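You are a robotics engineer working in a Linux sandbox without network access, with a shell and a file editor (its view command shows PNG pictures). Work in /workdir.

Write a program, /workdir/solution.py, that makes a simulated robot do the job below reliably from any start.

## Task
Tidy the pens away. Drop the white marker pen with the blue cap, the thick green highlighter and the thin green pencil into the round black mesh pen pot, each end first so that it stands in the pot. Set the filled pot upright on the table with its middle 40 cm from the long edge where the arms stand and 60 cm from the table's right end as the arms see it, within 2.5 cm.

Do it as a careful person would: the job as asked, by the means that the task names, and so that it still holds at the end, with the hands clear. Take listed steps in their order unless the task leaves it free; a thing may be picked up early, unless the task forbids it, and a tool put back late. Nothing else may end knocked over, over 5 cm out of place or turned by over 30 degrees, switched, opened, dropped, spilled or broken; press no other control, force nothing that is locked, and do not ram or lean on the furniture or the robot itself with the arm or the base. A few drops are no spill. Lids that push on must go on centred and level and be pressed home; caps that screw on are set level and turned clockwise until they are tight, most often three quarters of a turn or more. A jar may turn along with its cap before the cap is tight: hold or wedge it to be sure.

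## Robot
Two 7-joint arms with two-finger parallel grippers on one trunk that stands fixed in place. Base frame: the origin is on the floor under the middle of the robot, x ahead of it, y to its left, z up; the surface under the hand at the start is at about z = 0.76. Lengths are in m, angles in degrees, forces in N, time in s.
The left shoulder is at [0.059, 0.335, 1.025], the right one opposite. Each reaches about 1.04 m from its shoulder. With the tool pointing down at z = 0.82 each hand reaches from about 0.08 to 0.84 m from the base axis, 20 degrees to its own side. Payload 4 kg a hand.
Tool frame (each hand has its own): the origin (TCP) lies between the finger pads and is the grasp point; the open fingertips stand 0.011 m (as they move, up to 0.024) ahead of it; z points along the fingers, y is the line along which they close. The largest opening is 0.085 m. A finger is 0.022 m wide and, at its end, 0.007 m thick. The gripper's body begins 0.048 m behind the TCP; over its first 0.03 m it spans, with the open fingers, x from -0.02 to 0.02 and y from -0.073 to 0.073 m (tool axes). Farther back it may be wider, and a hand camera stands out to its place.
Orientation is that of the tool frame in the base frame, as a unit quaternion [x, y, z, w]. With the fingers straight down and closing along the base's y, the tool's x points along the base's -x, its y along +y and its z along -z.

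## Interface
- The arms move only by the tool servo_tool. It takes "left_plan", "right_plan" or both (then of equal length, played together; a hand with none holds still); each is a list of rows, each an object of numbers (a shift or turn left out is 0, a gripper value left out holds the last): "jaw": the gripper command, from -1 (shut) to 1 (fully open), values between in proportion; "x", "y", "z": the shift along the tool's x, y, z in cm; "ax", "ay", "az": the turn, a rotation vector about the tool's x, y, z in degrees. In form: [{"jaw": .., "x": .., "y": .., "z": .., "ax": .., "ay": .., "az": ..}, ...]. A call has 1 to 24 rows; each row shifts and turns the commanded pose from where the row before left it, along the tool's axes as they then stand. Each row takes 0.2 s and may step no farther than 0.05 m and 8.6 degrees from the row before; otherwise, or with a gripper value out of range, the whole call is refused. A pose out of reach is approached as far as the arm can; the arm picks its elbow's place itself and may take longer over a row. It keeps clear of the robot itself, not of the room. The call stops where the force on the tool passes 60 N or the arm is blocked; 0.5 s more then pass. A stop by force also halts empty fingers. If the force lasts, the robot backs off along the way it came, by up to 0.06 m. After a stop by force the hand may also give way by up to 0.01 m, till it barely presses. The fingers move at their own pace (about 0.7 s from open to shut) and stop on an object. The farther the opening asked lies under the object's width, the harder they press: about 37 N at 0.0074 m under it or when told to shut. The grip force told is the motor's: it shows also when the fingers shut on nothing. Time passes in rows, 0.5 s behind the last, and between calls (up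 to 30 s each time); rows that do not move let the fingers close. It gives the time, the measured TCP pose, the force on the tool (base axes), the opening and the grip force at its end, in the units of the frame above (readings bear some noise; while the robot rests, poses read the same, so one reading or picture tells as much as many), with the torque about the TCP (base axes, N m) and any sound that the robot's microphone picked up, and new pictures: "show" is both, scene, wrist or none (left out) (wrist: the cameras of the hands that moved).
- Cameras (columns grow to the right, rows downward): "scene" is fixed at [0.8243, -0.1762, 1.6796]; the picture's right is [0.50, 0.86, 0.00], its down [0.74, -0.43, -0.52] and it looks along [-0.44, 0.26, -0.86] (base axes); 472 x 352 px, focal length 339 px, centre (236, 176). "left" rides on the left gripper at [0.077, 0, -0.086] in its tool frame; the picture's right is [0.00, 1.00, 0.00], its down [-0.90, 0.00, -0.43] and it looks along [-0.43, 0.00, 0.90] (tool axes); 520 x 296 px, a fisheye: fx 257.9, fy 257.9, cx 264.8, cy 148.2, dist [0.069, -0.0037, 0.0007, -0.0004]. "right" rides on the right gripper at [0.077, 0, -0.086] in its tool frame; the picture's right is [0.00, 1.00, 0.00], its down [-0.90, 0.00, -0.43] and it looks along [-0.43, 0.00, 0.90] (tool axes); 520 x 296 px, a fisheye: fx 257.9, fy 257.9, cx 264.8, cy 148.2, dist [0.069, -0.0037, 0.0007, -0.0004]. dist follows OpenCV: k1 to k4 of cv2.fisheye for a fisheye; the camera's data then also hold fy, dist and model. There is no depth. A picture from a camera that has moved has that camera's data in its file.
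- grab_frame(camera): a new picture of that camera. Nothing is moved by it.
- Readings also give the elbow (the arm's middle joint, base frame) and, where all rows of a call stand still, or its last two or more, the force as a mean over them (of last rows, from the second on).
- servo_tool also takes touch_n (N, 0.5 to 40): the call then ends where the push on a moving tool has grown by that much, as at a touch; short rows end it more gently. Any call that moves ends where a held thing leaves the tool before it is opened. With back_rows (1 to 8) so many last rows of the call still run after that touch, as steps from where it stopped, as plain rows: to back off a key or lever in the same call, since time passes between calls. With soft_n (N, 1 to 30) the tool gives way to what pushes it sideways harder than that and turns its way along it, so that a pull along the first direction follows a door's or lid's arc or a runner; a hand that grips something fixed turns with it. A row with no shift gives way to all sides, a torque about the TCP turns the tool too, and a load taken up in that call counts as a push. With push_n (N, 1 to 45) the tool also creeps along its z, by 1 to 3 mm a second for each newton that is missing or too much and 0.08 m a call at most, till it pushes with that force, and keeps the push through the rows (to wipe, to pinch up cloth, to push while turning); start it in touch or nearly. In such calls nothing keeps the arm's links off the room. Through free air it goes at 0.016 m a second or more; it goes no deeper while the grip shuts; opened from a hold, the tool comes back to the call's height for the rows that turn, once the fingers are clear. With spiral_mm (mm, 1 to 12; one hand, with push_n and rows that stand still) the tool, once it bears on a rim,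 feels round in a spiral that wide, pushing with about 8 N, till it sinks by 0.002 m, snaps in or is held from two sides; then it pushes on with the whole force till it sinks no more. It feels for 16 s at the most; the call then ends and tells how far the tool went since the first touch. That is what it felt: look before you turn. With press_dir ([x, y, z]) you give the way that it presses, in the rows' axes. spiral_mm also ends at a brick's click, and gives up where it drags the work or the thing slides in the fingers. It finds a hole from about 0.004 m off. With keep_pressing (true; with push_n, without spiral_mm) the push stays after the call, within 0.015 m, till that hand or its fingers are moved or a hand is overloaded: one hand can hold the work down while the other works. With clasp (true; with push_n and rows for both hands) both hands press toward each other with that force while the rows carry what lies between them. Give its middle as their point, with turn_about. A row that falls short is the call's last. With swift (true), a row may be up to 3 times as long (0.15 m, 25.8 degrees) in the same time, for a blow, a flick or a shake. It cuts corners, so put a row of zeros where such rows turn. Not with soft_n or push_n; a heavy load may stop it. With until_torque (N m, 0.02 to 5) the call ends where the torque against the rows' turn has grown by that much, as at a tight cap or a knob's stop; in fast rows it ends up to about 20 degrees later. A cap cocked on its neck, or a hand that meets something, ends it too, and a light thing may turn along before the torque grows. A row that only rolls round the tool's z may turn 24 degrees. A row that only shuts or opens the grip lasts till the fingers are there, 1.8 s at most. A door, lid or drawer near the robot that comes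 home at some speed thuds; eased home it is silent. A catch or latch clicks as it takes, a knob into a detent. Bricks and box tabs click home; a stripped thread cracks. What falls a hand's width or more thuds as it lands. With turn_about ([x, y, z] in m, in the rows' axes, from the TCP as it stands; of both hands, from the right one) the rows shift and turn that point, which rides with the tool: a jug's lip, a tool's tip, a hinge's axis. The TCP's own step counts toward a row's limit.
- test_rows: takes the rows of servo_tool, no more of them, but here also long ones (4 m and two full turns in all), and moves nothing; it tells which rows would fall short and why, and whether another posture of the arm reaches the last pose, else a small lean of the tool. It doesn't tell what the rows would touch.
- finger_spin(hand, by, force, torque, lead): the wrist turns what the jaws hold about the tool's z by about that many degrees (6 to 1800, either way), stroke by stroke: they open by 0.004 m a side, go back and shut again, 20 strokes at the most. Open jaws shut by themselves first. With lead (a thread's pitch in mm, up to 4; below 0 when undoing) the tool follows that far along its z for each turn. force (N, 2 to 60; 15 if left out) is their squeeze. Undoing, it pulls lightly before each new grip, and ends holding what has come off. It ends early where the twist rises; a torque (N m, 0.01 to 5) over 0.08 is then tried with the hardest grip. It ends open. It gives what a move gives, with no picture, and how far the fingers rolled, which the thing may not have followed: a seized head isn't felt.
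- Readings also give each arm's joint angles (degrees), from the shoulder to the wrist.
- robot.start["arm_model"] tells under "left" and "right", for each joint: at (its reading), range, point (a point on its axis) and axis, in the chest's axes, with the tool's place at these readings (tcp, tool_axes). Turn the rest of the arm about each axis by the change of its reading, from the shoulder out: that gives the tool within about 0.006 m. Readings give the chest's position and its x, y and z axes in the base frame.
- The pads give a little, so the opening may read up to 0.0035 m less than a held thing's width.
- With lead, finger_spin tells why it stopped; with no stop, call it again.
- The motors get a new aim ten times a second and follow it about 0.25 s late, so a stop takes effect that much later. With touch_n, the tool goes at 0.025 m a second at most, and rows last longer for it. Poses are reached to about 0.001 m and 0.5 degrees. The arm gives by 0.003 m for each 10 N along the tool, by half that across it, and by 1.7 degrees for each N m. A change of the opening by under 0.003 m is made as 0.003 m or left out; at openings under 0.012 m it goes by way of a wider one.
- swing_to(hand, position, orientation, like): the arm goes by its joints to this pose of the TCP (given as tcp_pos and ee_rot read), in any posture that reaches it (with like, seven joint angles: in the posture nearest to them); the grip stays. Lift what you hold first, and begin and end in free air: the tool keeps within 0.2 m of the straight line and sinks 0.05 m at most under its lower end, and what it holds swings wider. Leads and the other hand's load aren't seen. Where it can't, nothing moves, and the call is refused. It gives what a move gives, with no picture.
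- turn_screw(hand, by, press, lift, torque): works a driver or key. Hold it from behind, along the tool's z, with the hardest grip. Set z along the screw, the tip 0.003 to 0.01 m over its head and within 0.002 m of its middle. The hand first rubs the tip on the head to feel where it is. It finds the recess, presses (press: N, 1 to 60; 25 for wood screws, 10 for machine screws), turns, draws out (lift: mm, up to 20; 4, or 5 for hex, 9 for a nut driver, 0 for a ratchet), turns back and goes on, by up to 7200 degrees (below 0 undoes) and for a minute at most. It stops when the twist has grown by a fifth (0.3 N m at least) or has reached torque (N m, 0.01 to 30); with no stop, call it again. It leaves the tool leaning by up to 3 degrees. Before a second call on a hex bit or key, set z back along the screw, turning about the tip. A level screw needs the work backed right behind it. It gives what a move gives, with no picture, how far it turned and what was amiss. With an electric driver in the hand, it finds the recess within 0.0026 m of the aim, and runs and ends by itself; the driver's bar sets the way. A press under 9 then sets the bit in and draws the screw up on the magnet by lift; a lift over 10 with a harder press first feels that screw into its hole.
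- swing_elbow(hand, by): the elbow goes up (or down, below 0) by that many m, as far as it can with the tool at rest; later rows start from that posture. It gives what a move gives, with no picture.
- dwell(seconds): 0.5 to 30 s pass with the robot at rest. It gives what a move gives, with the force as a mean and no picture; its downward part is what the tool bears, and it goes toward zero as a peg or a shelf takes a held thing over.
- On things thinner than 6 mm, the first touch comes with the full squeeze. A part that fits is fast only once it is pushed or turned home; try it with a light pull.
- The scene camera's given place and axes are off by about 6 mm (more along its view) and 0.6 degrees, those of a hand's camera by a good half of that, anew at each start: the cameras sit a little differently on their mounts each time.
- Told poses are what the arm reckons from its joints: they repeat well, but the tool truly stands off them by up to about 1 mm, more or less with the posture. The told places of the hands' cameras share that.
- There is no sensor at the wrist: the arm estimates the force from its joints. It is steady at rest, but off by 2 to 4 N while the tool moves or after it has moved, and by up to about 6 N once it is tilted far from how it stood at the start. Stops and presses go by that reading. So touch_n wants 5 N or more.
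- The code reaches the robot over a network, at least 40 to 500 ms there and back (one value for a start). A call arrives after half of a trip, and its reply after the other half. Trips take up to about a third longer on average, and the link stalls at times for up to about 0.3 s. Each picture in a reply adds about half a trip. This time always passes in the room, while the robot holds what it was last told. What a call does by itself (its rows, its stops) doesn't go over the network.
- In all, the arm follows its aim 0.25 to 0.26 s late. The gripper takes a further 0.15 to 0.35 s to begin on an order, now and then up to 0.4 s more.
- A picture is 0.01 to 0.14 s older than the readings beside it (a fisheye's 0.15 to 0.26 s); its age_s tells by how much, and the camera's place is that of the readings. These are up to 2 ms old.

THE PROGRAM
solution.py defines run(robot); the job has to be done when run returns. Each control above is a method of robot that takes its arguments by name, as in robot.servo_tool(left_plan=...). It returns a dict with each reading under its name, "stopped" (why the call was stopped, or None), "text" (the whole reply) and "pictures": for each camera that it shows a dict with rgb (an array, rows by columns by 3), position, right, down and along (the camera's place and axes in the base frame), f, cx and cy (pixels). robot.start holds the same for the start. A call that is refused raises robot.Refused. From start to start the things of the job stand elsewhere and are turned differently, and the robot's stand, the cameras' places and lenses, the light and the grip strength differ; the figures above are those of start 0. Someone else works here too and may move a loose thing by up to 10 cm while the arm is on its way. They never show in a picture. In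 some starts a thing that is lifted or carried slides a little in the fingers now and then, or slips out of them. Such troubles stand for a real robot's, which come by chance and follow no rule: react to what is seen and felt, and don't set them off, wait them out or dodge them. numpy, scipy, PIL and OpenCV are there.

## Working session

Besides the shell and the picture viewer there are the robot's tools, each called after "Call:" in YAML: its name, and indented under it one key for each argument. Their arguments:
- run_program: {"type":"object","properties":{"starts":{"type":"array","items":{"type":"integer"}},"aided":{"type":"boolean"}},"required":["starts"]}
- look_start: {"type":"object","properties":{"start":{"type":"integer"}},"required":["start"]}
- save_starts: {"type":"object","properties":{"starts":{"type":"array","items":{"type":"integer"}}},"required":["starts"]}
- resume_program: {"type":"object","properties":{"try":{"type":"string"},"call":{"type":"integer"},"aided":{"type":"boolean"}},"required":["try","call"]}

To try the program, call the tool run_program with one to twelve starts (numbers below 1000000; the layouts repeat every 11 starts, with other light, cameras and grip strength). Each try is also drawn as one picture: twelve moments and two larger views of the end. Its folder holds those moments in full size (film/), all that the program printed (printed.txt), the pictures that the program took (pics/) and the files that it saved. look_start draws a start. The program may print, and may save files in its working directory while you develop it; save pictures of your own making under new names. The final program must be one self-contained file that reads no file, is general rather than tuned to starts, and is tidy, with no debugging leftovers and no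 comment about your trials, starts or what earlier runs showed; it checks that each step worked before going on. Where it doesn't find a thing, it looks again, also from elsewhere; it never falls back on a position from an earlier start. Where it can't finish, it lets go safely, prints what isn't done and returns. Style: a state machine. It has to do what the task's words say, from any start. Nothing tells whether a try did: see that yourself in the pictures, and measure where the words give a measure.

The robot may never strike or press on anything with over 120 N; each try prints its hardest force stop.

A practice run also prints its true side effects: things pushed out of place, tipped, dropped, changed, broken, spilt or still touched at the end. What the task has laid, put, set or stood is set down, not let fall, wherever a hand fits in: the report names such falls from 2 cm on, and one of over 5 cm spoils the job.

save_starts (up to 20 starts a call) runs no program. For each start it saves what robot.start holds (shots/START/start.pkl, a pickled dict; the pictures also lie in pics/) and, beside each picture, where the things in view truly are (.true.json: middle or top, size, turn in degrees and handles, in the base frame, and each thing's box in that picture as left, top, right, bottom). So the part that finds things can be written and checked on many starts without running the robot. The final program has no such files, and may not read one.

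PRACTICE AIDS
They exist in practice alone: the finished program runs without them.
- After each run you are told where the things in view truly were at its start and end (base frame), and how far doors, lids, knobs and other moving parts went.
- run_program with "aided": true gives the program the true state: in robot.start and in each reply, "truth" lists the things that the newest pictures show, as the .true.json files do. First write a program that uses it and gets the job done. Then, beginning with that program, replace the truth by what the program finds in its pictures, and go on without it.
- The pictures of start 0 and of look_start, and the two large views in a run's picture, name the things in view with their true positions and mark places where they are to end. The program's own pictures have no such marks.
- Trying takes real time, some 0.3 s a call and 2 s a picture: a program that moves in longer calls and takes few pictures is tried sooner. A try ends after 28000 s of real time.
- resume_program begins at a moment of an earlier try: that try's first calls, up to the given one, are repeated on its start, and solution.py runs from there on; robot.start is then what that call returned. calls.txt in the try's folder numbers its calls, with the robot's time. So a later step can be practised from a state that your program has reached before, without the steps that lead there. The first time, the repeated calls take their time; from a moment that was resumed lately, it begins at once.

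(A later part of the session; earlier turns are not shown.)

Call:
run_program:
  starts: [2008,2009,2010,2011,2012,2015]

```text
start 2008: the program ran to its end; ended at 426 s after 177 calls; force stops 0; side effects: none; picture: runs/020_start2008/film.png
truly, at the start (base frame, m): marker pen middle [0.372, 0.109, 0.769], turned 92.0 degrees; pen pot middle [0.512, -0.168, 0.809], turned -82.0 degrees; highlighter middle [0.66, 0.018, 0.768], turned 161.0 degrees; pencil middle [0.459, 0.329, 0.764], turned 34.0 degrees; craft table top [0.695, 0.2, 0.76], turned -90.0 degrees; eraser middle [0.37, -0.31, 0.766], turned -90.0 degrees; ink roller middle [0.617, -0.27, 0.767], turned -90.0 degrees; white card with a blue corner middle [0.639, 0.176, 0.761], its own corners [[0.57, 0.231, 0.76], [0.569, 0.123, 0.76], [0.709, 0.122, 0.76], [0.709, 0.23, 0.76]], 100% lying open; blending tool for blue ink middle [0.653, 0.094, 0.773], turned -84.0 degrees; rubber roller middle [0.685, -0.27, 0.776], turned to 1.8 degrees (shut 0.0, open 360.0); blue foam pad middle [0.692, 0.099, 0.779], turned -84.0 degrees; blue ink pad middle [0.645, 0.308, 0.768], turned -59.0 degrees; craft heat tool middle [0.646, -0.385, 0.785], turned -90.0 degrees
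truly, at the end (base frame, m): marker pen middle [0.685, -0.096, 0.828], turned 125.0 degrees; pen pot middle [0.669, -0.1, 0.809], turned -80.0 degrees; highlighter middle [0.68, -0.117, 0.824], turned -108.0 degrees; pencil middle [0.663, -0.117, 0.837], turned -80.0 degrees; craft table top [0.695, 0.2, 0.76], turned -90.0 degrees; embosser lever middle [0.617, -0.59, 0.875], turned to -0.0 degrees (shut 0.0, open 33.0); eraser middle [0.37, -0.31, 0.766], turned -90.0 degrees; blank white card middle [0.625, 0.525, 0.761], its own corners [[0.553, 0.575, 0.76], [0.558, 0.467, 0.76], [0.698, 0.475, 0.76], [0.692, 0.582, 0.76]], 100% lying open; craft heat tool middle [0.646, -0.385, 0.785], turned -90.0 degrees; embosser die middle [0.66, -0.59, 0.783], slid to -0.0 (shut 0.0, open 0.008); seal embosser middle [0.637, -0.59, 0.803], turned -90.0 degrees; heat tool switch middle [0.705, -0.386, 0.815], turned to -12.0 degrees (shut -12.0, open 12.0); cream card middle [0.62, 0.665, 0.761], its own corners [[0.552, 0.721, 0.76], [0.548, 0.613, 0.76], [0.688, 0.608, 0.76], [0.692, 0.716, 0.76]], 100% lying open; ink roller middle [0.617, -0.27, 0.767], turned -90.0 degrees
truly, parts that move: rubber roller turns from 0 (shut) to 360 (open) degrees: 1.8 at the start, 1.8 to 1.8 on the way, 1.8 at the end; embosser lever turns from 0 (shut) to 33 (open) degrees: -0 at the start, -0 to -0 on the way, -0 at the end; embosser die slides from 0 (shut) to 8 (open) mm: -0 at the start, -0 to -0 on the way, -0 at the end; heat tool switch turns from -12 (shut) to 12 (open) degrees: -12 at the start, -12 to -12 on the way, -12 at the end
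The pencil has moved.
Done: the three pens stand in the pot, and the pot is on its spot.

start 2009: the program ran to its end; ended at 451 s after 167 calls; force stops 0; side effects: none; picture: runs/020_start2009/film.png
truly, at the start (base frame, m): marker pen middle [0.306, -0.1, 0.769], turned -68.0 degrees; pen pot middle [0.439, -0.052, 0.809], turned -19.0 degrees; highlighter middle [0.566, -0.084, 0.768], turned -41.0 degrees; pencil middle [0.288, 0.126, 0.764], turned 165.0 degrees; craft table top [0.645, 0.15, 0.76], turned -90.0 degrees
truly, at the end (base frame, m): marker pen middle [0.636, -0.156, 0.829], turned -77.0 degrees; pen pot middle [0.62, -0.15, 0.809], turned -64.0 degrees; highlighter middle [0.605, -0.133, 0.825], turned 142.0 degrees; pencil middle [0.623, -0.169, 0.836], turned 137.0 degrees; craft table top [0.645, 0.15, 0.76], turned -90.0 degrees; embosser lever middle [0.567, -0.64, 0.875], turned to -0.0 degrees (shut 0.0, open 33.0); eraser middle [0.32, -0.36, 0.766], turned -90.0 degrees; craft heat tool middle [0.596, -0.435, 0.785], turned -90.0 degrees; blank white card middle [0.575, 0.475, 0.761], its own corners [[0.503, 0.525, 0.76], [0.508, 0.417, 0.76], [0.648, 0.425, 0.76], [0.642, 0.532, 0.76]], 100% lying open; heat tool switch middle [0.655, -0.436, 0.815], turned to -12.0 degrees (shut -12.0, open 12.0); cream card middle [0.57, 0.615, 0.761], its own corners [[0.502, 0.671, 0.76], [0.498, 0.563, 0.76], [0.638, 0.558, 0.76], [0.642, 0.666, 0.76]], 100% lying open; ink roller middle [0.567, -0.32, 0.767], turned -90.0 degrees; embosser die middle [0.61, -0.64, 0.783], slid to -0.0 (shut 0.0, open 0.008); seal embosser middle [0.587, -0.64, 0.803], turned -90.0 degrees; rubber roller middle [0.634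, -0.32, 0.776], turned to 1.8 degrees (shut 0.0, open 360.0); blue ink pad middle [0.595, 0.258, 0.768], turned -59.0 degrees
truly, parts that move: embosser lever turns from 0 (shut) to 33 (open) degrees: -0 at the start, -0 to -0 on the way, -0 at the end; heat tool switch turns from -12 (shut) to 12 (open) degrees: -12 at the start, -12 to -12 on the way, -12 at the end; embosser die slides from 0 (shut) to 8 (open) mm: -0 at the start, -0 to -0 on the way, -0 at the end; rubber roller turns from 0 (shut) to 360 (open) degrees: 1.8 at the start, 1.8 to 1.8 on the way, 1.8 at the end
Done: the three pens stand in the pot, and the pot is on its spot.

start 2010: the program ran to its end; ended at 637 s after 264 calls; force stops 0; side effects: none; picture: runs/020_start2010/film.png
truly, at the start (base frame, m): marker pen middle [0.316, 0.074, 0.769], turned 82.0 degrees; pen pot middle [0.464, -0.145, 0.809], turned -169.0 degrees; highlighter middle [0.55, 0.067, 0.768], turned -97.0 degrees; pencil middle [0.528, -0.043, 0.764], turned 5.0 degrees; craft table top [0.695, 0.15, 0.76], turned -90.0 degrees; eraser middle [0.37, -0.36, 0.766], turned -90.0 degrees; ink roller middle [0.617, -0.32, 0.767], turned -90.0 degrees
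truly, at the end (base frame, m): marker pen middle [0.694, -0.14, 0.831], turned 5.0 degrees; pen pot middle [0.675, -0.15, 0.809], turned -172.0 degrees; highlighter middle [0.671, -0.129, 0.825], turned -46.0 degrees; pencil middle [0.659, -0.155, 0.836], turned -178.0 degrees; craft table top [0.695, 0.15, 0.76], turned -90.0 degrees; embosser lever middle [0.618, -0.64, 0.875], turned to -0.0 degrees (shut 0.0, open 33.0); eraser middle [0.37, -0.36, 0.766], turned -90.0 degrees; blank white card middle [0.625, 0.475, 0.761], its own corners [[0.552, 0.525, 0.76], [0.558, 0.417, 0.76], [0.698, 0.425, 0.76], [0.692, 0.533, 0.76]], 100% lying open; craft heat tool middle [0.646, -0.435, 0.785], turned -90.0 degrees; heat tool switch middle [0.705, -0.436, 0.815], turned to -12.0 degrees (shut -12.0, open 12.0); ink roller middle [0.617, -0.32, 0.767], turned -90.0 degrees; cream card middle [0.62, 0.615, 0.761], its own corners [[0.552, 0.671, 0.76], [0.548, 0.563, 0.76], [0.688, 0.559, 0.76], [0.692, 0.667, 0.76]], 100% lying open; embosser die middle [0.66, -0.64, 0.783], slid to -0.0 (shut 0.0, open 0.008); seal embosser middle [0.637, -0.64, 0.803], turned -90.0 degrees
truly, parts that move: embosser lever turns from 0 (shut) to 33 (open) degrees: -0 at the start, -0 to -0 on the way, -0 at the end; heat tool switch turns from -12 (shut) to 12 (open) degrees: -12 at the start, -12 to -12 on the way, -12 at the end; embosser die slides from 0 (shut) to 8 (open) mm: -0 at the start, -0 to -0 on the way, -0 at the end; rubber roller turns from 0 (shut) to 360 (open) degrees: 1.8 at the start, 1.8 to 1.8 on the way, 1.8 at the end
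grasp_pen: right hand: stopped in row 12 (right hand): the held thing left the tool; the commanded pose is now the measured one
grasp_pen: right hand: stopped in row 10 (right hand): the held thing left the tool; the commanded pose is now the measured one
Done: the three pens stand in the pot, and the pot is on its spot.

start 2011: the program ran to its end; ended at 539 s after 211 calls; force stops 0; side effects: none; picture: runs/020_start2011/film.png
truly, at the start (base frame, m): marker pen middle [0.581, 0.07, 0.769], turned 169.0 degrees; pen pot middle [0.38, -0.043, 0.809], turned -106.0 degrees; highlighter middle [0.657, -0.061, 0.768], turned -112.0 degrees; pencil middle [0.417, 0.238, 0.764], turned 32.0 degrees; craft table top [0.695, 0.25, 0.76], turned -90.0 degrees; eraser middle [0.37, -0.26, 0.766], turned -90.0 degrees; ink roller middle [0.617, -0.22, 0.767], turned -90.0 degrees; rubber roller middle [0.685, -0.22, 0.776], turned to 1.8 degrees (shut 0.0, open 360.0)
truly, at the end (base frame, m): marker pen middle [0.661, -0.055, 0.827], turned -126.0 degrees; pen pot middle [0.668, -0.048, 0.809], turned -156.0 degrees; highlighter middle [0.691, -0.056, 0.825], turned 69.0 degrees; pencil middle [0.668, -0.067, 0.836], turned 54.0 degrees; craft table top [0.695, 0.25, 0.76], turned -90.0 degrees; embosser lever middle [0.618, -0.54, 0.875], turned to -0.0 degrees (shut 0.0, open 33.0); eraser middle [0.37, -0.26, 0.766], turned -90.0 degrees; embosser die middle [0.66, -0.54, 0.783], slid to -0.0 (shut 0.0, open 0.008); seal embosser middle [0.637, -0.54, 0.803], turned -90.0 degrees; craft heat tool middle [0.646, -0.335, 0.785], turned -90.0 degrees; heat tool switch middle [0.705, -0.336, 0.815], turned to -12.0 degrees (shut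 -12.0, open 12.0)
truly, parts that move: rubber roller turns from 0 (shut) to 360 (open) degrees: 1.8 at the start, 1.8 to 1.8 on the way, 1.8 at the end; embosser lever turns from 0 (shut) to 33 (open) degrees: -0 at the start, -0 to -0 on the way, -0 at the end; embosser die slides from 0 (shut) to 8 (open) mm: -0 at the start, -0 to -0 on the way, -0 at the end; heat tool switch turns from -12 (shut) to 12 (open) degrees: -12 at the start, -12 to -12 on the way, -12 at the end
grasp_pen: the pencil is no longer where it was
Done: the three pens stand in the pot, and the pot is on its spot.

start 2012: the program ran to its end; ended at 532 s after 209 calls; force stops 0; side effects: none; picture: runs/020_start2012/film.png
truly, at the start (base frame, m): marker pen middle [0.292, 0.218, 0.769], turned -110.0 degrees; pen pot middle [0.378, -0.084, 0.809], turned -174.0 degrees; highlighter middle [0.407, -0.216, 0.768], turned 102.0 degrees; pencil middle [0.551, 0.008, 0.764], turned 169.0 degrees; craft table top [0.645, 0.2, 0.76], turned -90.0 degrees; eraser middle [0.32, -0.31, 0.766], turned -90.0 degrees; blending tool for blue ink middle [0.603, 0.094, 0.773], turned -84.0 degrees; blue foam pad middle [0.642, 0.099, 0.779], turned -84.0 degrees; white card with a blue corner middle [0.589, 0.176, 0.761], its own corners [[0.52, 0.231, 0.76], [0.519, 0.123, 0.76], [0.659, 0.122, 0.76], [0.659, 0.23, 0.76]], 100% lying open; ink roller middle [0.567, -0.27, 0.767], turned -90.0 degrees; rubber roller middle [0.635, -0.27, 0.776], turned to 1.8 degrees (shut 0.0, open 360.0); craft heat tool middle [0.596, -0.385, 0.785], turned -90.0 degrees; heat tool switch middle [0.655, -0.386, 0.815], turned to -12.0 degrees (shut -12.0, open 12.0); blue ink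 pad middle [0.595, 0.308, 0.768], turned -59.0 degrees
truly, at the end (base frame, m): marker pen middle [0.613, -0.112, 0.83], turned -40.0 degrees; pen pot middle [0.625, -0.1, 0.809], turned -120.0 degrees; highlighter middle [0.604, -0.098, 0.824], turned -67.0 degrees; pencil middle [0.621, -0.118, 0.837], turned -127.0 degrees; craft table top [0.645, 0.2, 0.76], turned -90.0 degrees; embosser lever middle [0.567, -0.59, 0.875], turned to -0.0 degrees (shut 0.0, open 33.0); eraser middle [0.32, -0.31, 0.766], turned -90.0 degrees; craft heat tool middle [0.596, -0.385, 0.785], turned -90.0 degrees; embosser die middle [0.61, -0.59, 0.783], slid to -0.0 (shut 0.0, open 0.008); seal embosser middle [0.587, -0.59, 0.803], turned -90.0 degrees; heat tool switch middle [0.655, -0.386, 0.815], turned to -12.0 degrees (shut -12.0, open 12.0); ink roller middle [0.567, -0.27, 0.767], turned -90.0 degrees; blue ink pad middle [0.595, 0.308, 0.768], turned -59.0 degrees
truly, parts that move: rubber roller turns from 0 (shut) to 360 (open) degrees: 1.8 at the start, 1.8 to 1.8 on the way, 1.8 at the end; heat tool switch turns from -12 (shut) to 12 (open) degrees: -12 at the start, -12 to -12 on the way, -12 at the end; embosser lever turns from 0 (shut) to 33 (open) degrees: -0 at the start, -0 to -0 on the way, -0 at the end; embosser die slides from 0 (shut) to 8 (open) mm: -0 at the start, -0 to -0 on the way, -0 at the end
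grasp_pen: the highlighter is no longer where it was
Done: the three pens stand in the pot, and the pot is on its spot.

start 2015: the program ran to its end; ended at 489 s after 190 calls; force stops 0; side effects: none; picture: runs/020_start2015/film.png
truly, at the start (base frame, m): marker pen middle [0.359, -0.177, 0.769], turned 32.0 degrees; pen pot middle [0.638, -0.094, 0.809], turned -106.0 degrees; highlighter middle [0.747, -0.069, 0.768], turned 81.0 degrees; pencil middle [0.346, 0.226, 0.764], turned 96.0 degrees; craft table top [0.695, 0.15, 0.76], turned -90.0 degrees; ink roller middle [0.617, -0.32, 0.767], turned -90.0 degrees; eraser middle [0.37, -0.36, 0.766], turned -90.0 degrees; rubber roller middle [0.684, -0.32, 0.776], turned to 1.8 degrees (shut 0.0, open 360.0); craft heat tool middle [0.646, -0.435, 0.785], turned -90.0 degrees; heat tool switch middle [0.705, -0.436, 0.815], turned to -12.0 degrees (shut -12.0, open 12.0); white card with a blue corner middle [0.639, 0.126, 0.761], its own corners [[0.57, 0.181, 0.76], [0.569, 0.073, 0.76], [0.709, 0.072, 0.76], [0.709, 0.18, 0.76]], 100% lying open; blue ink pad middle [0.645, 0.258, 0.768], turned -59.0 degrees; blending tool for blue ink middle [0.653, 0.044, 0.773], turned -84.0 degrees; blue foam pad middle [0.692, 0.049, 0.779], turned -84.0 degrees
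truly, at the end (base frame, m): marker pen middle [0.658, -0.169, 0.831], turned -144.0 degrees; pen pot middle [0.669, -0.148, 0.809], turned -160.0 degrees; highlighter middle [0.669, -0.152, 0.819], turned 162.0 degrees; pencil middle [0.65, -0.153, 0.836], turned 55.0 degrees; craft table top [0.695, 0.15, 0.76], turned -90.0 degrees; embosser lever middle [0.617, -0.64, 0.875], turned to -0.0 degrees (shut 0.0, open 33.0); eraser middle [0.37, -0.36, 0.766], turned -90.0 degrees; craft heat tool middle [0.646, -0.435, 0.785], turned -90.0 degrees; heat tool switch middle [0.705, -0.436, 0.815], turned to -12.0 degrees (shut -12.0, open 12.0); ink roller middle [0.617, -0.32, 0.767], turned -90.0 degrees; embosser die middle [0.66, -0.64, 0.783], slid to -0.0 (shut 0.0, open 0.008); seal embosser middle [0.637, -0.64, 0.803], turned -90.0 degrees
truly, parts that move: rubber roller turns from 0 (shut) to 360 (open) degrees: 1.8 at the start, 1.8 to 1.8 on the way, 1.8 at the end; heat tool switch turns from -12 (shut) to 12 (open) degrees: -12 at the start, -12 to -12 on the way, -12 at the end; embosser lever turns from 0 (shut) to 33 (open) degrees: -0 at the start, -0 to -0 on the way, -0 at the end; embosser die slides from 0 (shut) to 8 (open) mm: -0 at the start, -0 to -0 on the way, -0 at the end
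Done: the three pens stand in the pot, and the pot is on its spot.
```

View /workdir/runs/020_start2015/film.png

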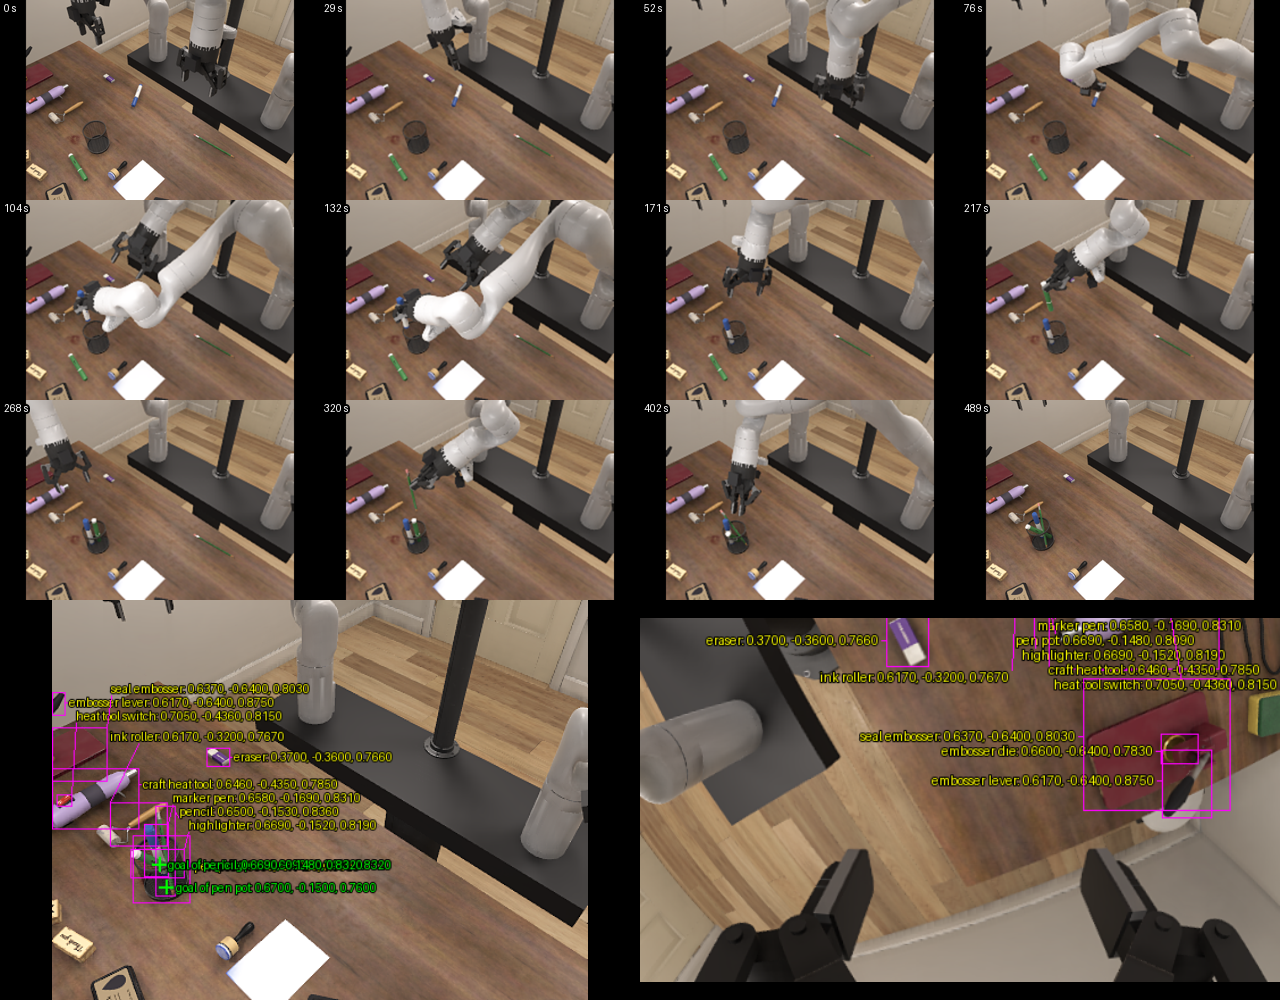

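Call:
run_program:
  starts: [31416,52713,77014,90512,123458,654321]

```text
start 31416: the program ran to its end; ended at 557 s after 201 calls; force stops 0; side effects: none; picture: runs/021_start31416/film.png
truly, at the start (base frame, m): marker pen middle [0.321, 0.157, 0.769], turned 9.0 degrees; pen pot middle [0.344, 0.057, 0.809], turned 129.0 degrees; highlighter middle [0.632, -0.117, 0.768], turned 167.0 degrees; pencil middle [0.475, 0.121, 0.764], turned 105.0 degrees; craft table top [0.645, 0.25, 0.76], turned -90.0 degrees; eraser middle [0.32, -0.26, 0.766], turned -90.0 degrees
truly, at the end (base frame, m): marker pen middle [0.639, -0.045, 0.83], turned 69.0 degrees; pen pot middle [0.62, -0.049, 0.809], turned 176.0 degrees; highlighter middle [0.622, -0.042, 0.821], turned 65.0 degrees; pencil middle [0.615, -0.069, 0.838], turned -66.0 degrees; craft table top [0.645, 0.25, 0.76], turned -90.0 degrees; embosser lever middle [0.568, -0.54, 0.875], turned to -0.0 degrees (shut 0.0, open 33.0); embosser die middle [0.61, -0.54, 0.783], slid to -0.0 (shut 0.0, open 0.008); seal embosser middle [0.587, -0.54, 0.803], turned -90.0 degrees; blue ink pad middle [0.595, 0.358, 0.768], turned -59.0 degrees; craft heat tool middle [0.596, -0.335, 0.785], turned -90.0 degrees; eraser middle [0.32, -0.26, 0.766], turned -90.0 degrees; heat tool switch middle [0.655, -0.336, 0.815], turned to -12.0 degrees (shut -12.0, open 12.0); blue ink pad lid middle [0.684, 0.401, 0.767], turned -64.0 degrees
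truly, parts that move: embosser lever turns from 0 (shut) to 33 (open) degrees: -0 at the start, -0 to -0 on the way, -0 at the end; embosser die slides from 0 (shut) to 8 (open) mm: -0 at the start, -0 to -0 on the way, -0 at the end; heat tool switch turns from -12 (shut) to 12 (open) degrees: -12 at the start, -12 to -12 on the way, -12 at the end; rubber roller turns from 0 (shut) to 360 (open) degrees: 1.8 at the start, 1.8 to 1.8 on the way, 1.8 at the end; mister trigger turns from 0 (shut) to 22 (open) degrees: -0 at the start, -0 to -0 on the way, -0 at the end
The highlighter has moved.
inspect_pot: no way found for the right hand
Done: the three pens stand in the pot, and the pot is on its spot.

start 52713: the program ran to its end; ended at 793 s after 324 calls; force stops 0; side effects: none; picture: runs/021_start52713/film.png
truly, at the start (base frame, m): marker pen middle [0.314, -0.04, 0.769], turned -78.0 degrees; pen pot middle [0.418, -0.165, 0.809], turned -27.0 degrees; highlighter middle [0.434, -0.05, 0.768], turned 43.0 degrees; pencil middle [0.472, 0.311, 0.764], turned -87.0 degrees; craft table top [0.645, 0.2, 0.76], turned -90.0 degrees; white card with a blue corner middle [0.589, 0.176, 0.761], its own corners [[0.52, 0.231, 0.76], [0.519, 0.123, 0.76], [0.659, 0.122, 0.76], [0.659, 0.23, 0.76]], 100% lying open; blending tool for blue ink middle [0.603, 0.094, 0.773], turned -84.0 degrees; blue foam pad middle [0.642, 0.099, 0.779], turned -84.0 degrees; blue ink pad middle [0.595, 0.308, 0.768], turned -59.0 degrees; ink roller middle [0.567, -0.27, 0.767], turned -90.0 degrees; eraser middle [0.32, -0.31, 0.766], turned -90.0 degrees; rubber roller middle [0.635, -0.27, 0.776], turned to 1.8 degrees (shut 0.0, open 360.0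)
truly, at the end (base frame, m): marker pen middle [0.606, -0.106, 0.828], turned 140.0 degrees; pen pot middle [0.621, -0.099, 0.809], turned -27.0 degrees; highlighter middle [0.624, -0.118, 0.822], turned -161.0 degrees; pencil middle [0.607, -0.087, 0.836], turned 167.0 degrees; craft table top [0.645, 0.2, 0.76], turned -90.0 degrees; embosser lever middle [0.567, -0.59, 0.875], turned to -0.0 degrees (shut 0.0, open 33.0); eraser middle [0.32, -0.31, 0.766], turned -90.0 degrees; craft heat tool middle [0.596, -0.385, 0.785], turned -90.0 degrees; embosser die middle [0.61, -0.59, 0.783], slid to -0.0 (shut 0.0, open 0.008); seal embosser middle [0.587, -0.59, 0.803], turned -90.0 degrees; heat tool switch middle [0.655, -0.386, 0.815], turned to -12.0 degrees (shut -12.0, open 12.0); blue ink pad middle [0.595, 0.308, 0.768], turned -59.0 degrees; ink roller middle [0.567, -0.27, 0.767], turned -90.0 degrees
truly, parts that move: rubber roller turns from 0 (shut) to 360 (open) degrees: 1.8 at the start, 1.8 to 1.8 on the way, 1.8 at the end; embosser lever turns from 0 (shut) to 33 (open) degrees: -0 at the start, -0 to -0 on the way, -0 at the end; embosser die slides from 0 (shut) to 8 (open) mm: -0 at the start, -0 to -0 on the way, -0 at the end; heat tool switch turns from -12 (shut) to 12 (open) degrees: -12 at the start, -12 to -12 on the way, -12 at the end
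The marker has moved.
grasp_pen: left hand: stopped in row 7 (left hand): the held thing left the tool; the commanded pose is now the measured one
grasp_pen: left hand: stopped in row 6 (left hand): the held thing left the tool; the commanded pose is now the measured one
The pencil is not seen in the pot.
Done: the three pens stand in the pot, and the pot is on its spot.

start 77014: the program ran to its end; ended at 416 s after 177 calls; force stops 0; side effects: none; picture: runs/021_start77014/film.png
truly, at the start (base frame, m): marker pen middle [0.297, -0.133, 0.769], turned 145.0 degrees; pen pot middle [0.426, -0.301, 0.809], turned 111.0 degrees; highlighter middle [0.661, -0.131, 0.768], turned 31.0 degrees; pencil middle [0.305, 0.289, 0.764], turned 91.0 degrees; craft table top [0.645, 0.2, 0.76], turned -90.0 degrees; blending tool for blue ink middle [0.603, 0.094, 0.773], turned -84.0 degrees; eraser middle [0.32, -0.31, 0.766], turned -90.0 degrees; blue foam pad middle [0.642, 0.099, 0.779], turned -84.0 degrees; ink roller middle [0.567, -0.27, 0.767], turned -90.0 degrees; white card with a blue corner middle [0.589, 0.176, 0.761], its own corners [[0.52, 0.231, 0.76], [0.519, 0.123, 0.76], [0.659, 0.122, 0.76], [0.659, 0.23, 0.76]], 100% lying open; rubber roller middle [0.635, -0.27, 0.776], turned to 1.8 degrees (shut 0.0, open 360.0); craft heat tool middle [0.596, -0.385, 0.785], turned -90.0 degrees; heat tool switch middle [0.655, -0.386, 0.815], turned to -12.0 degrees (shut -12.0, open 12.0); black ink pad lid middle [0.804, 0.035, 0.772], turned -106.0 degrees; black ink pad middle [0.804, 0.035, 0.768], turned -106.0 degrees; blue ink pad middle [0.595, 0.308, 0.768], turned -59.0 degrees
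truly, at the end (base frame, m): marker pen middle [0.637, -0.088, 0.831], turned 48.0 degrees; pen pot middle [0.622, -0.103, 0.809], turned 61.0 degrees; highlighter middle [0.62, -0.108, 0.819], turned 129.0 degrees; pencil middle [0.6, -0.095, 0.838], turned 31.0 degrees; craft table top [0.645, 0.2, 0.76], turned -90.0 degrees; embosser lever middle [0.567, -0.59, 0.875], turned to -0.0 degrees (shut 0.0, open 33.0); eraser middle [0.32, -0.31, 0.766], turned -90.0 degrees; blank white card middle [0.575, 0.525, 0.761], its own corners [[0.503, 0.575, 0.76], [0.508, 0.467, 0.76], [0.648, 0.475, 0.76], [0.642, 0.582, 0.76]], 100% lying open; craft heat tool middle [0.596, -0.385, 0.785], turned -90.0 degrees; embosser die middle [0.61, -0.59, 0.783], slid to -0.0 (shut 0.0, open 0.008); seal embosser middle [0.587, -0.59, 0.803], turned -90.0 degrees; heat tool switch middle [0.655, -0.386, 0.815], turned to -12.0 degrees (shut -12.0, open 12.0); cream card middle [0.57, 0.665, 0.761], its own corners [[0.502, 0.721, 0.76], [0.498, 0.613, 0.76], [0.638, 0.608, 0.76], [0.642, 0.716, 0.76]], 100% lying open; blue ink pad middle [0.595, 0.308, 0.768], turned -59.0 degrees; ink roller middle [0.567, -0.27, 0.767], turned -90.0 degrees
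truly, parts that move: rubber roller turns from 0 (shut) to 360 (open) degrees: 1.8 at the start, 1.8 to 1.8 on the way, 1.8 at the end; heat tool switch turns from -12 (shut) to 12 (open) degrees: -12 at the start, -12 to -12 on the way, -12 at the end; embosser lever turns from 0 (shut) to 33 (open) degrees: -0 at the start, -0 to -0 on the way, -0 at the end; embosser die slides from 0 (shut) to 8 (open) mm: -0 at the start, -0 to -0 on the way, -0 at the end
The highlighter has moved.
Done: the three pens stand in the pot, and the pot is on its spot.

start 90512: the program ran to its end; ended at 389 s after 169 calls; force stops 0; side effects: none; picture: runs/021_start90512/film.png
truly, at the start (base frame, m): marker pen middle [0.257, -0.098, 0.769], turned 104.0 degrees; pen pot middle [0.526, -0.166, 0.809], turned -26.0 degrees; highlighter middle [0.477, 0.216, 0.768], turned 88.0 degrees; pencil middle [0.294, 0.198, 0.764], turned 1.0 degrees; craft table top [0.645, 0.2, 0.76], turned -90.0 degrees; eraser middle [0.32, -0.31, 0.766], turned -90.0 degrees; ink roller middle [0.567, -0.27, 0.767], turned -90.0 degrees; white card with a blue corner middle [0.589, 0.177, 0.761], its own corners [[0.52, 0.231, 0.76], [0.519, 0.123, 0.76], [0.659, 0.122, 0.76], [0.659, 0.23, 0.76]], 100% lying open; blue ink pad middle [0.595, 0.308, 0.768], turned -59.0 degrees; blending tool for blue ink middle [0.603, 0.094, 0.773], turned -84.0 degrees; rubber roller middle [0.635, -0.27, 0.776], turned to 1.8 degrees (shut 0.0, open 360.0); blue foam pad middle [0.642, 0.099, 0.779], turned -84.0 degrees; craft heat tool middle [0.596, -0.385, 0.785], turned -90.0 degrees; heat tool switch middle [0.655, -0.386, 0.815], turned to -12.0 degrees (shut -12.0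, open 12.0)
truly, at the end (base frame, m): marker pen middle [0.618, -0.111, 0.826], turned 180.0 degrees; pen pot middle [0.624, -0.098, 0.809], turned 30.0 degrees; highlighter middle [0.609, -0.098, 0.821], turned -76.0 degrees; pencil middle [0.638, -0.09, 0.836], turned 14.0 degrees; craft table top [0.645, 0.2, 0.76], turned -90.0 degrees; embosser lever middle [0.568, -0.59, 0.875], turned to -0.0 degrees (shut 0.0, open 33.0); blank white card middle [0.575, 0.525, 0.761], its own corners [[0.502, 0.575, 0.76], [0.508, 0.467, 0.76], [0.648, 0.475, 0.76], [0.642, 0.583, 0.76]], 100% lying open; eraser middle [0.32, -0.31, 0.766], turned -90.0 degrees; craft heat tool middle [0.596, -0.385, 0.785], turned -90.0 degrees; embosser die middle [0.61, -0.59, 0.783], slid to -0.0 (shut 0.0, open 0.008); seal embosser middle [0.587, -0.59, 0.803], turned -90.0 degrees; heat tool switch middle [0.655, -0.386, 0.815], turned to -12.0 degrees (shut -12.0, open 12.0); cream card middle [0.57, 0.665, 0.761], its own corners [[0.502, 0.721, 0.76], [0.498, 0.613, 0.76], [0.638, 0.609, 0.76], [0.642, 0.717, 0.76]], 100% lying open; blue ink pad middle [0.595, 0.308, 0.768], turned -59.0 degrees; ink roller middle [0.567, -0.27, 0.767], turned -90.0 degrees
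truly, parts that move: rubber roller turns from 0 (shut) to 360 (open) degrees: 1.8 at the start, 1.8 to 1.8 on the way, 1.8 at the end; heat tool switch turns from -12 (shut) to 12 (open) degrees: -12 at the start, -12 to -12 on the way, -12 at the end; embosser lever turns from 0 (shut) to 33 (open) degrees: -0 at the start, -0 to -0 on the way, -0 at the end; embosser die slides from 0 (shut) to 8 (open) mm: -0 at the start, -0 to -0 on the way, -0 at the end
Done: the three pens stand in the pot, and the pot is on its spot.

start 123458: the program ran to its end; ended at 832 s after 354 calls; force stops 0; side effects: none; picture: runs/021_start123458/film.png
truly, at the start (base frame, m): marker pen middle [0.517, 0.051, 0.769], turned -175.0 degrees; pen pot middle [0.7, -0.042, 0.809], turned -179.0 degrees; highlighter middle [0.734, -0.217, 0.768], turned -46.0 degrees; pencil middle [0.369, 0.186, 0.764], turned 28.0 degrees; craft table top [0.695, 0.15, 0.76], turned -90.0 degrees; eraser middle [0.37, -0.36, 0.766], turned -90.0 degrees; ink roller middle [0.617, -0.32, 0.767], turned -90.0 degrees; white card with a blue corner middle [0.639, 0.127, 0.761], its own corners [[0.57, 0.181, 0.76], [0.569, 0.073, 0.76], [0.709, 0.072, 0.76], [0.709, 0.18, 0.76]], 100% lying open; blending tool for blue ink middle [0.653, 0.044, 0.773], turned -84.0 degrees; blue ink pad middle [0.645, 0.258, 0.768], turned -59.0 degrees; rubber roller middle [0.685, -0.32, 0.776], turned to 1.8 degrees (shut 0.0, open 360.0); blue foam pad middle [0.692, 0.049, 0.779], turned -84.0 degrees
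truly, at the end (base frame, m): marker pen middle [0.672, -0.157, 0.825], turned -142.0 degrees; pen pot middle [0.674, -0.149, 0.809], turned 134.0 degrees; highlighter middle [0.651, -0.143, 0.825], turned -178.0 degrees; pencil middle [0.674, -0.131, 0.836], turned 60.0 degrees; craft table top [0.695, 0.15, 0.76], turned -90.0 degrees; embosser lever middle [0.618, -0.64, 0.875], turned to -0.0 degrees (shut 0.0, open 33.0); eraser middle [0.37, -0.36, 0.766], turned -90.0 degrees; craft heat tool middle [0.646, -0.435, 0.785], turned -90.0 degrees; heat tool switch middle [0.705, -0.436, 0.815], turned to -12.0 degrees (shut -12.0, open 12.0); ink roller middle [0.617, -0.32, 0.767], turned -90.0 degrees; embosser die middle [0.66, -0.64, 0.783], slid to -0.0 (shut 0.0, open 0.008); seal embosser middle [0.637, -0.64, 0.803], turned -90.0 degrees
truly, parts that move: rubber roller turns from 0 (shut) to 360 (open) degrees: 1.8 at the start, 1.8 to 1.8 on the way, 1.8 at the end; embosser lever turns from 0 (shut) to 33 (open) degrees: -0 at the start, -0 to -0 on the way, -0 at the end; heat tool switch turns from -12 (shut) to 12 (open) degrees: -12 at the start, -12 to -12 on the way, -12 at the end; embosser die slides from 0 (shut) to 8 (open) mm: -0 at the start, -0 to -0 on the way, -0 at the end
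The highlighter has moved.
No room to take the highlighter and stand it in the pot; moving the pot first.
carry_pen: left hand: stopped in row 14 (left hand): the held thing left the tool; the commanded pose is now the measured one
grasp_pen: left hand: stopped in row 5 (left hand): the held thing left the tool; the commanded pose is now the measured one
grasp_pen: left hand: stopped in row 6 (left hand): the held thing left the tool; the commanded pose is now the measured one
Done: the three pens stand in the pot, and the pot is on its spot.

start 654321: the program ran to its end; ended at 432 s after 180 calls; force stops 0; side effects: none; picture: runs/021_start654321/film.png
truly, at the start (base frame, m): marker pen middle [0.316, 0.074, 0.769], turned 82.0 degrees; pen pot middle [0.464, -0.145, 0.809], turned -169.0 degrees; highlighter middle [0.55, 0.067, 0.768], turned -97.0 degrees; pencil middle [0.528, -0.043, 0.764], turned 5.0 degrees; craft table top [0.695, 0.15, 0.76], turned -90.0 degrees; eraser middle [0.37, -0.36, 0.766], turned -90.0 degrees
truly, at the end (base frame, m): marker pen middle [0.694, -0.139, 0.831], turned 46.0 degrees; pen pot middle [0.671, -0.146, 0.809], turned -65.0 degrees; highlighter middle [0.681, -0.167, 0.825], turned 72.0 degrees; pencil middle [0.657, -0.159, 0.836], turned -169.0 degrees; craft table top [0.695, 0.15, 0.76], turned -90.0 degrees; embosser lever middle [0.617, -0.64, 0.875], turned to -0.0 degrees (shut 0.0, open 33.0); eraser middle [0.37, -0.36, 0.766], turned -90.0 degrees; blank white card middle [0.625, 0.475, 0.761], its own corners [[0.553, 0.525, 0.76], [0.558, 0.417, 0.76], [0.698, 0.425, 0.76], [0.692, 0.532, 0.76]], 100% lying open; craft heat tool middle [0.646, -0.435, 0.785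], turned -90.0 degrees; heat tool switch middle [0.705, -0.436, 0.815], turned to -12.0 degrees (shut -12.0, open 12.0); ink roller middle [0.617, -0.32, 0.767], turned -90.0 degrees; cream card middle [0.62, 0.615, 0.761], its own corners [[0.552, 0.671, 0.76], [0.548, 0.563, 0.76], [0.688, 0.558, 0.76], [0.692, 0.666, 0.76]], 100% lying open; embosser die middle [0.66, -0.64, 0.783], slid to -0.0 (shut 0.0, open 0.008); seal embosser middle [0.637, -0.64, 0.803], turned -90.0 degrees
truly, parts that move: embosser lever turns from 0 (shut) to 33 (open) degrees: -0 at the start, -0 to -0 on the way, -0 at the end; heat tool switch turns from -12 (shut) to 12 (open) degrees: -12 at the start, -12 to -12 on the way, -12 at the end; embosser die slides from 0 (shut) to 8 (open) mm: -0 at the start, -0 to -0 on the way, -0 at the end; rubber roller turns from 0 (shut) to 360 (open) degrees: 1.8 at the start, 1.8 to 1.8 on the way, 1.8 at the end
The marker has moved.
Done: the three pens stand in the pot, and the pot is on its spot.
```

View /workdir/runs/021_start123458/film.png

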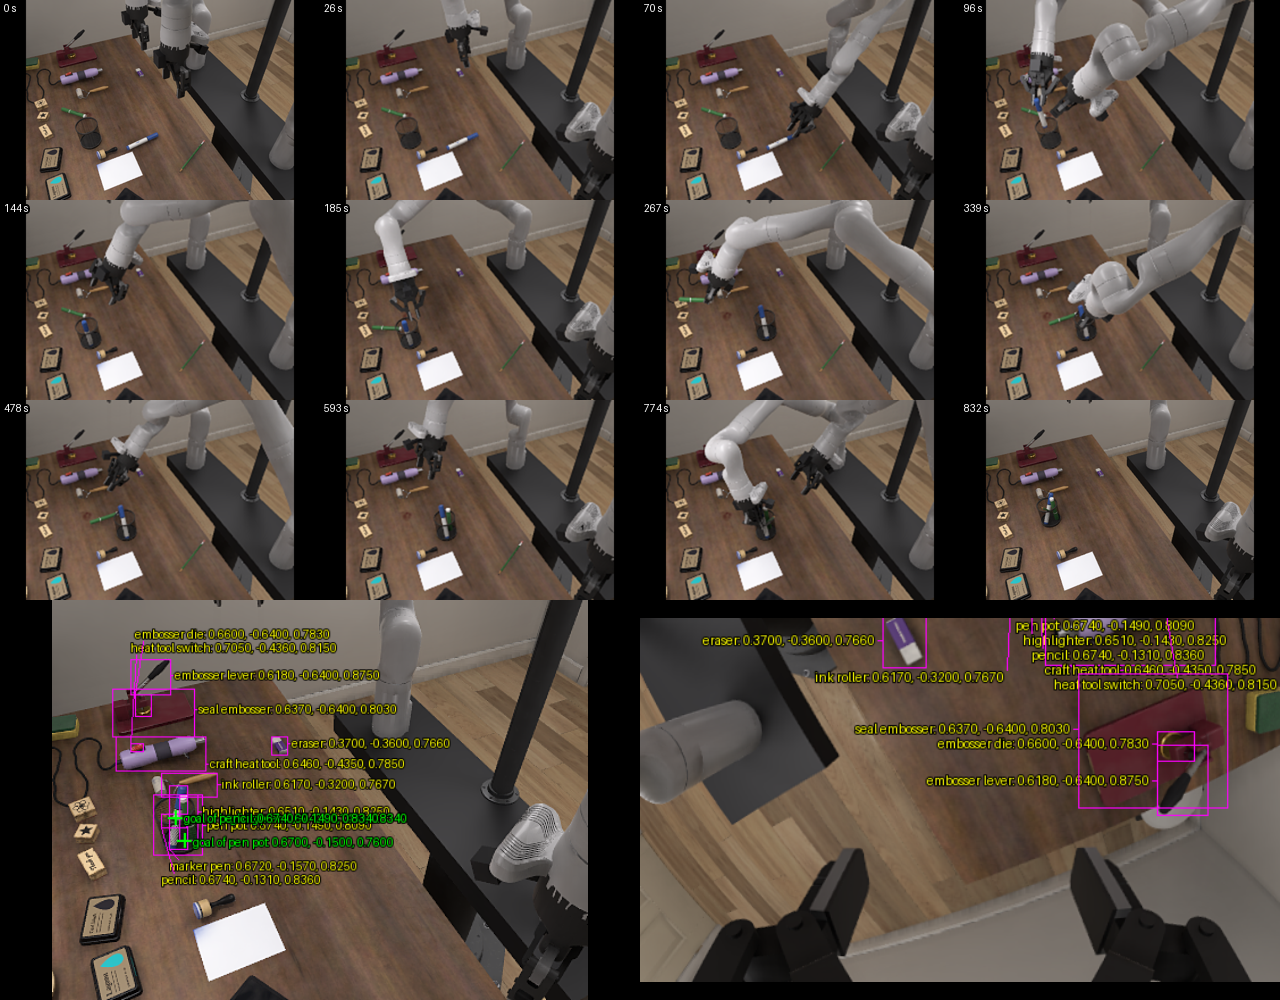

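```bash
cd /workdir && d=runs/021_start52713; head -3 $d/calls.txt | cut -c1-200; ls $d/pics/*.png | xargs -n1 basename | tr '\n' ' ' | sed 's/.png//g'; echo; grep -n -i "grab\|stop" $d/calls.txt | tail -42 | cut -c1-90
```

```text
1 2.9 s servo_tool
2 6.3 s swing_to
3 10.1 s swing_to
000_left 000_right 000_scene 007_right 009_right 012_right 016_right 021_left 023_left 026_left 030_left 037_right 041_right 043_right 051_left 055_left 057_left 068_left 070_right 074_left 075_right 078_right 086_left 090_left 095_right 100_left 103_left 105_left 118_right 120_right 123_right 126_right 131_left 133_left 135_left 139_left 143_left 146_left 151_right 155_left 159_left 161_left 173_right 175_right 178_right 181_right 185_left 187_left 190_left 193_left 198_left 201_left 206_right 210_left 213_left 215_left 223_left 225_right 228_left 229_right 232_right 239_left 243_left 247_right 252_right 255_right 257_right 263_right 265_left 269_right 270_left 272_left 279_right 282_right 286_left 291_right 295_left 296_right 310_right 313_right 318_left 321_left 324_left 329_right 333_right 335_right 337_right 340_right 345_left 347_left 349_left 352_left 356_right 360_right 364_left 366_left 369_left 
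180:180 402.2 s grab_frame
187:187 418.4 s grab_frame
189:189 422.5 s grab_frame
192:192 426.4 s grab_frame
193:193 426.7 s grab_frame
195:195 432.1 s grab_frame
202:202 446.9 s grab_frame
205:205 456.4 s grab_frame
209:209 466.9 s grab_frame
213:213 483.5 s grab_frame
216:216 487.6 s grab_frame
218:218 489.5 s grab_frame
224:224 502.3 s grab_frame
226:226 506.4 s grab_frame
229:229 510.5 s grab_frame
230:230 510.8 s grab_frame
232:232 516.2 s grab_frame
239:239 534.7 s grab_frame
241:241 538.8 s grab_frame
245:245 549.3 s grab_frame
249:249 567.9 s grab_frame
253:253 578.8 s grab_frame
254:254 579.1 s grab_frame
267:267 613.8 s grab_frame
270:270 623.6 s grab_frame
274:274 638.4 s grab_frame
277:277 648.8 s grab_frame
280:280 658.6 s grab_frame
284:284 671.7 s grab_frame
288:288 682.8 s grab_frame
290:290 686.4 s grab_frame
292:292 690.8 s grab_frame
295:295 697.5 s grab_frame
299:299 703.9 s grab_frame
301:301 706.9 s grab_frame
303:303 711.3 s grab_frame
306:306 718.0 s grab_frame
310:310 734.1 s grab_frame
313:313 744.0 s grab_frame
317:317 760.4 s grab_frame
319:319 767.1 s grab_frame
322:322 777.6 s grab_frame
```

```bash
cd /workdir && python - <<'P'
import cv2,glob,numpy as np
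ims=[]
for n in (310,313,318,321,324,329,356,360,364,366,369):
    f=glob.glob(f'runs/021_start52713/pics/{n}_*.png')[0];im=cv2.imread(f)[40:200,170:360];im=cv2.resize(im,None,fx=1.7,fy=1.7,interpolation=cv2.INTER_CUBIC);cv2.putText(im,f.split('/')[-1][:-4],(3,14),0,0.5,(0,255,255),1);ims.append(im)
ims.append(ims[0]*0);cv2.imwrite('dev/o.png',np.vstack([np.hstack(ims[i:i+4]) for i in (0,4,8)]))
P
```

```text
(no output)
```

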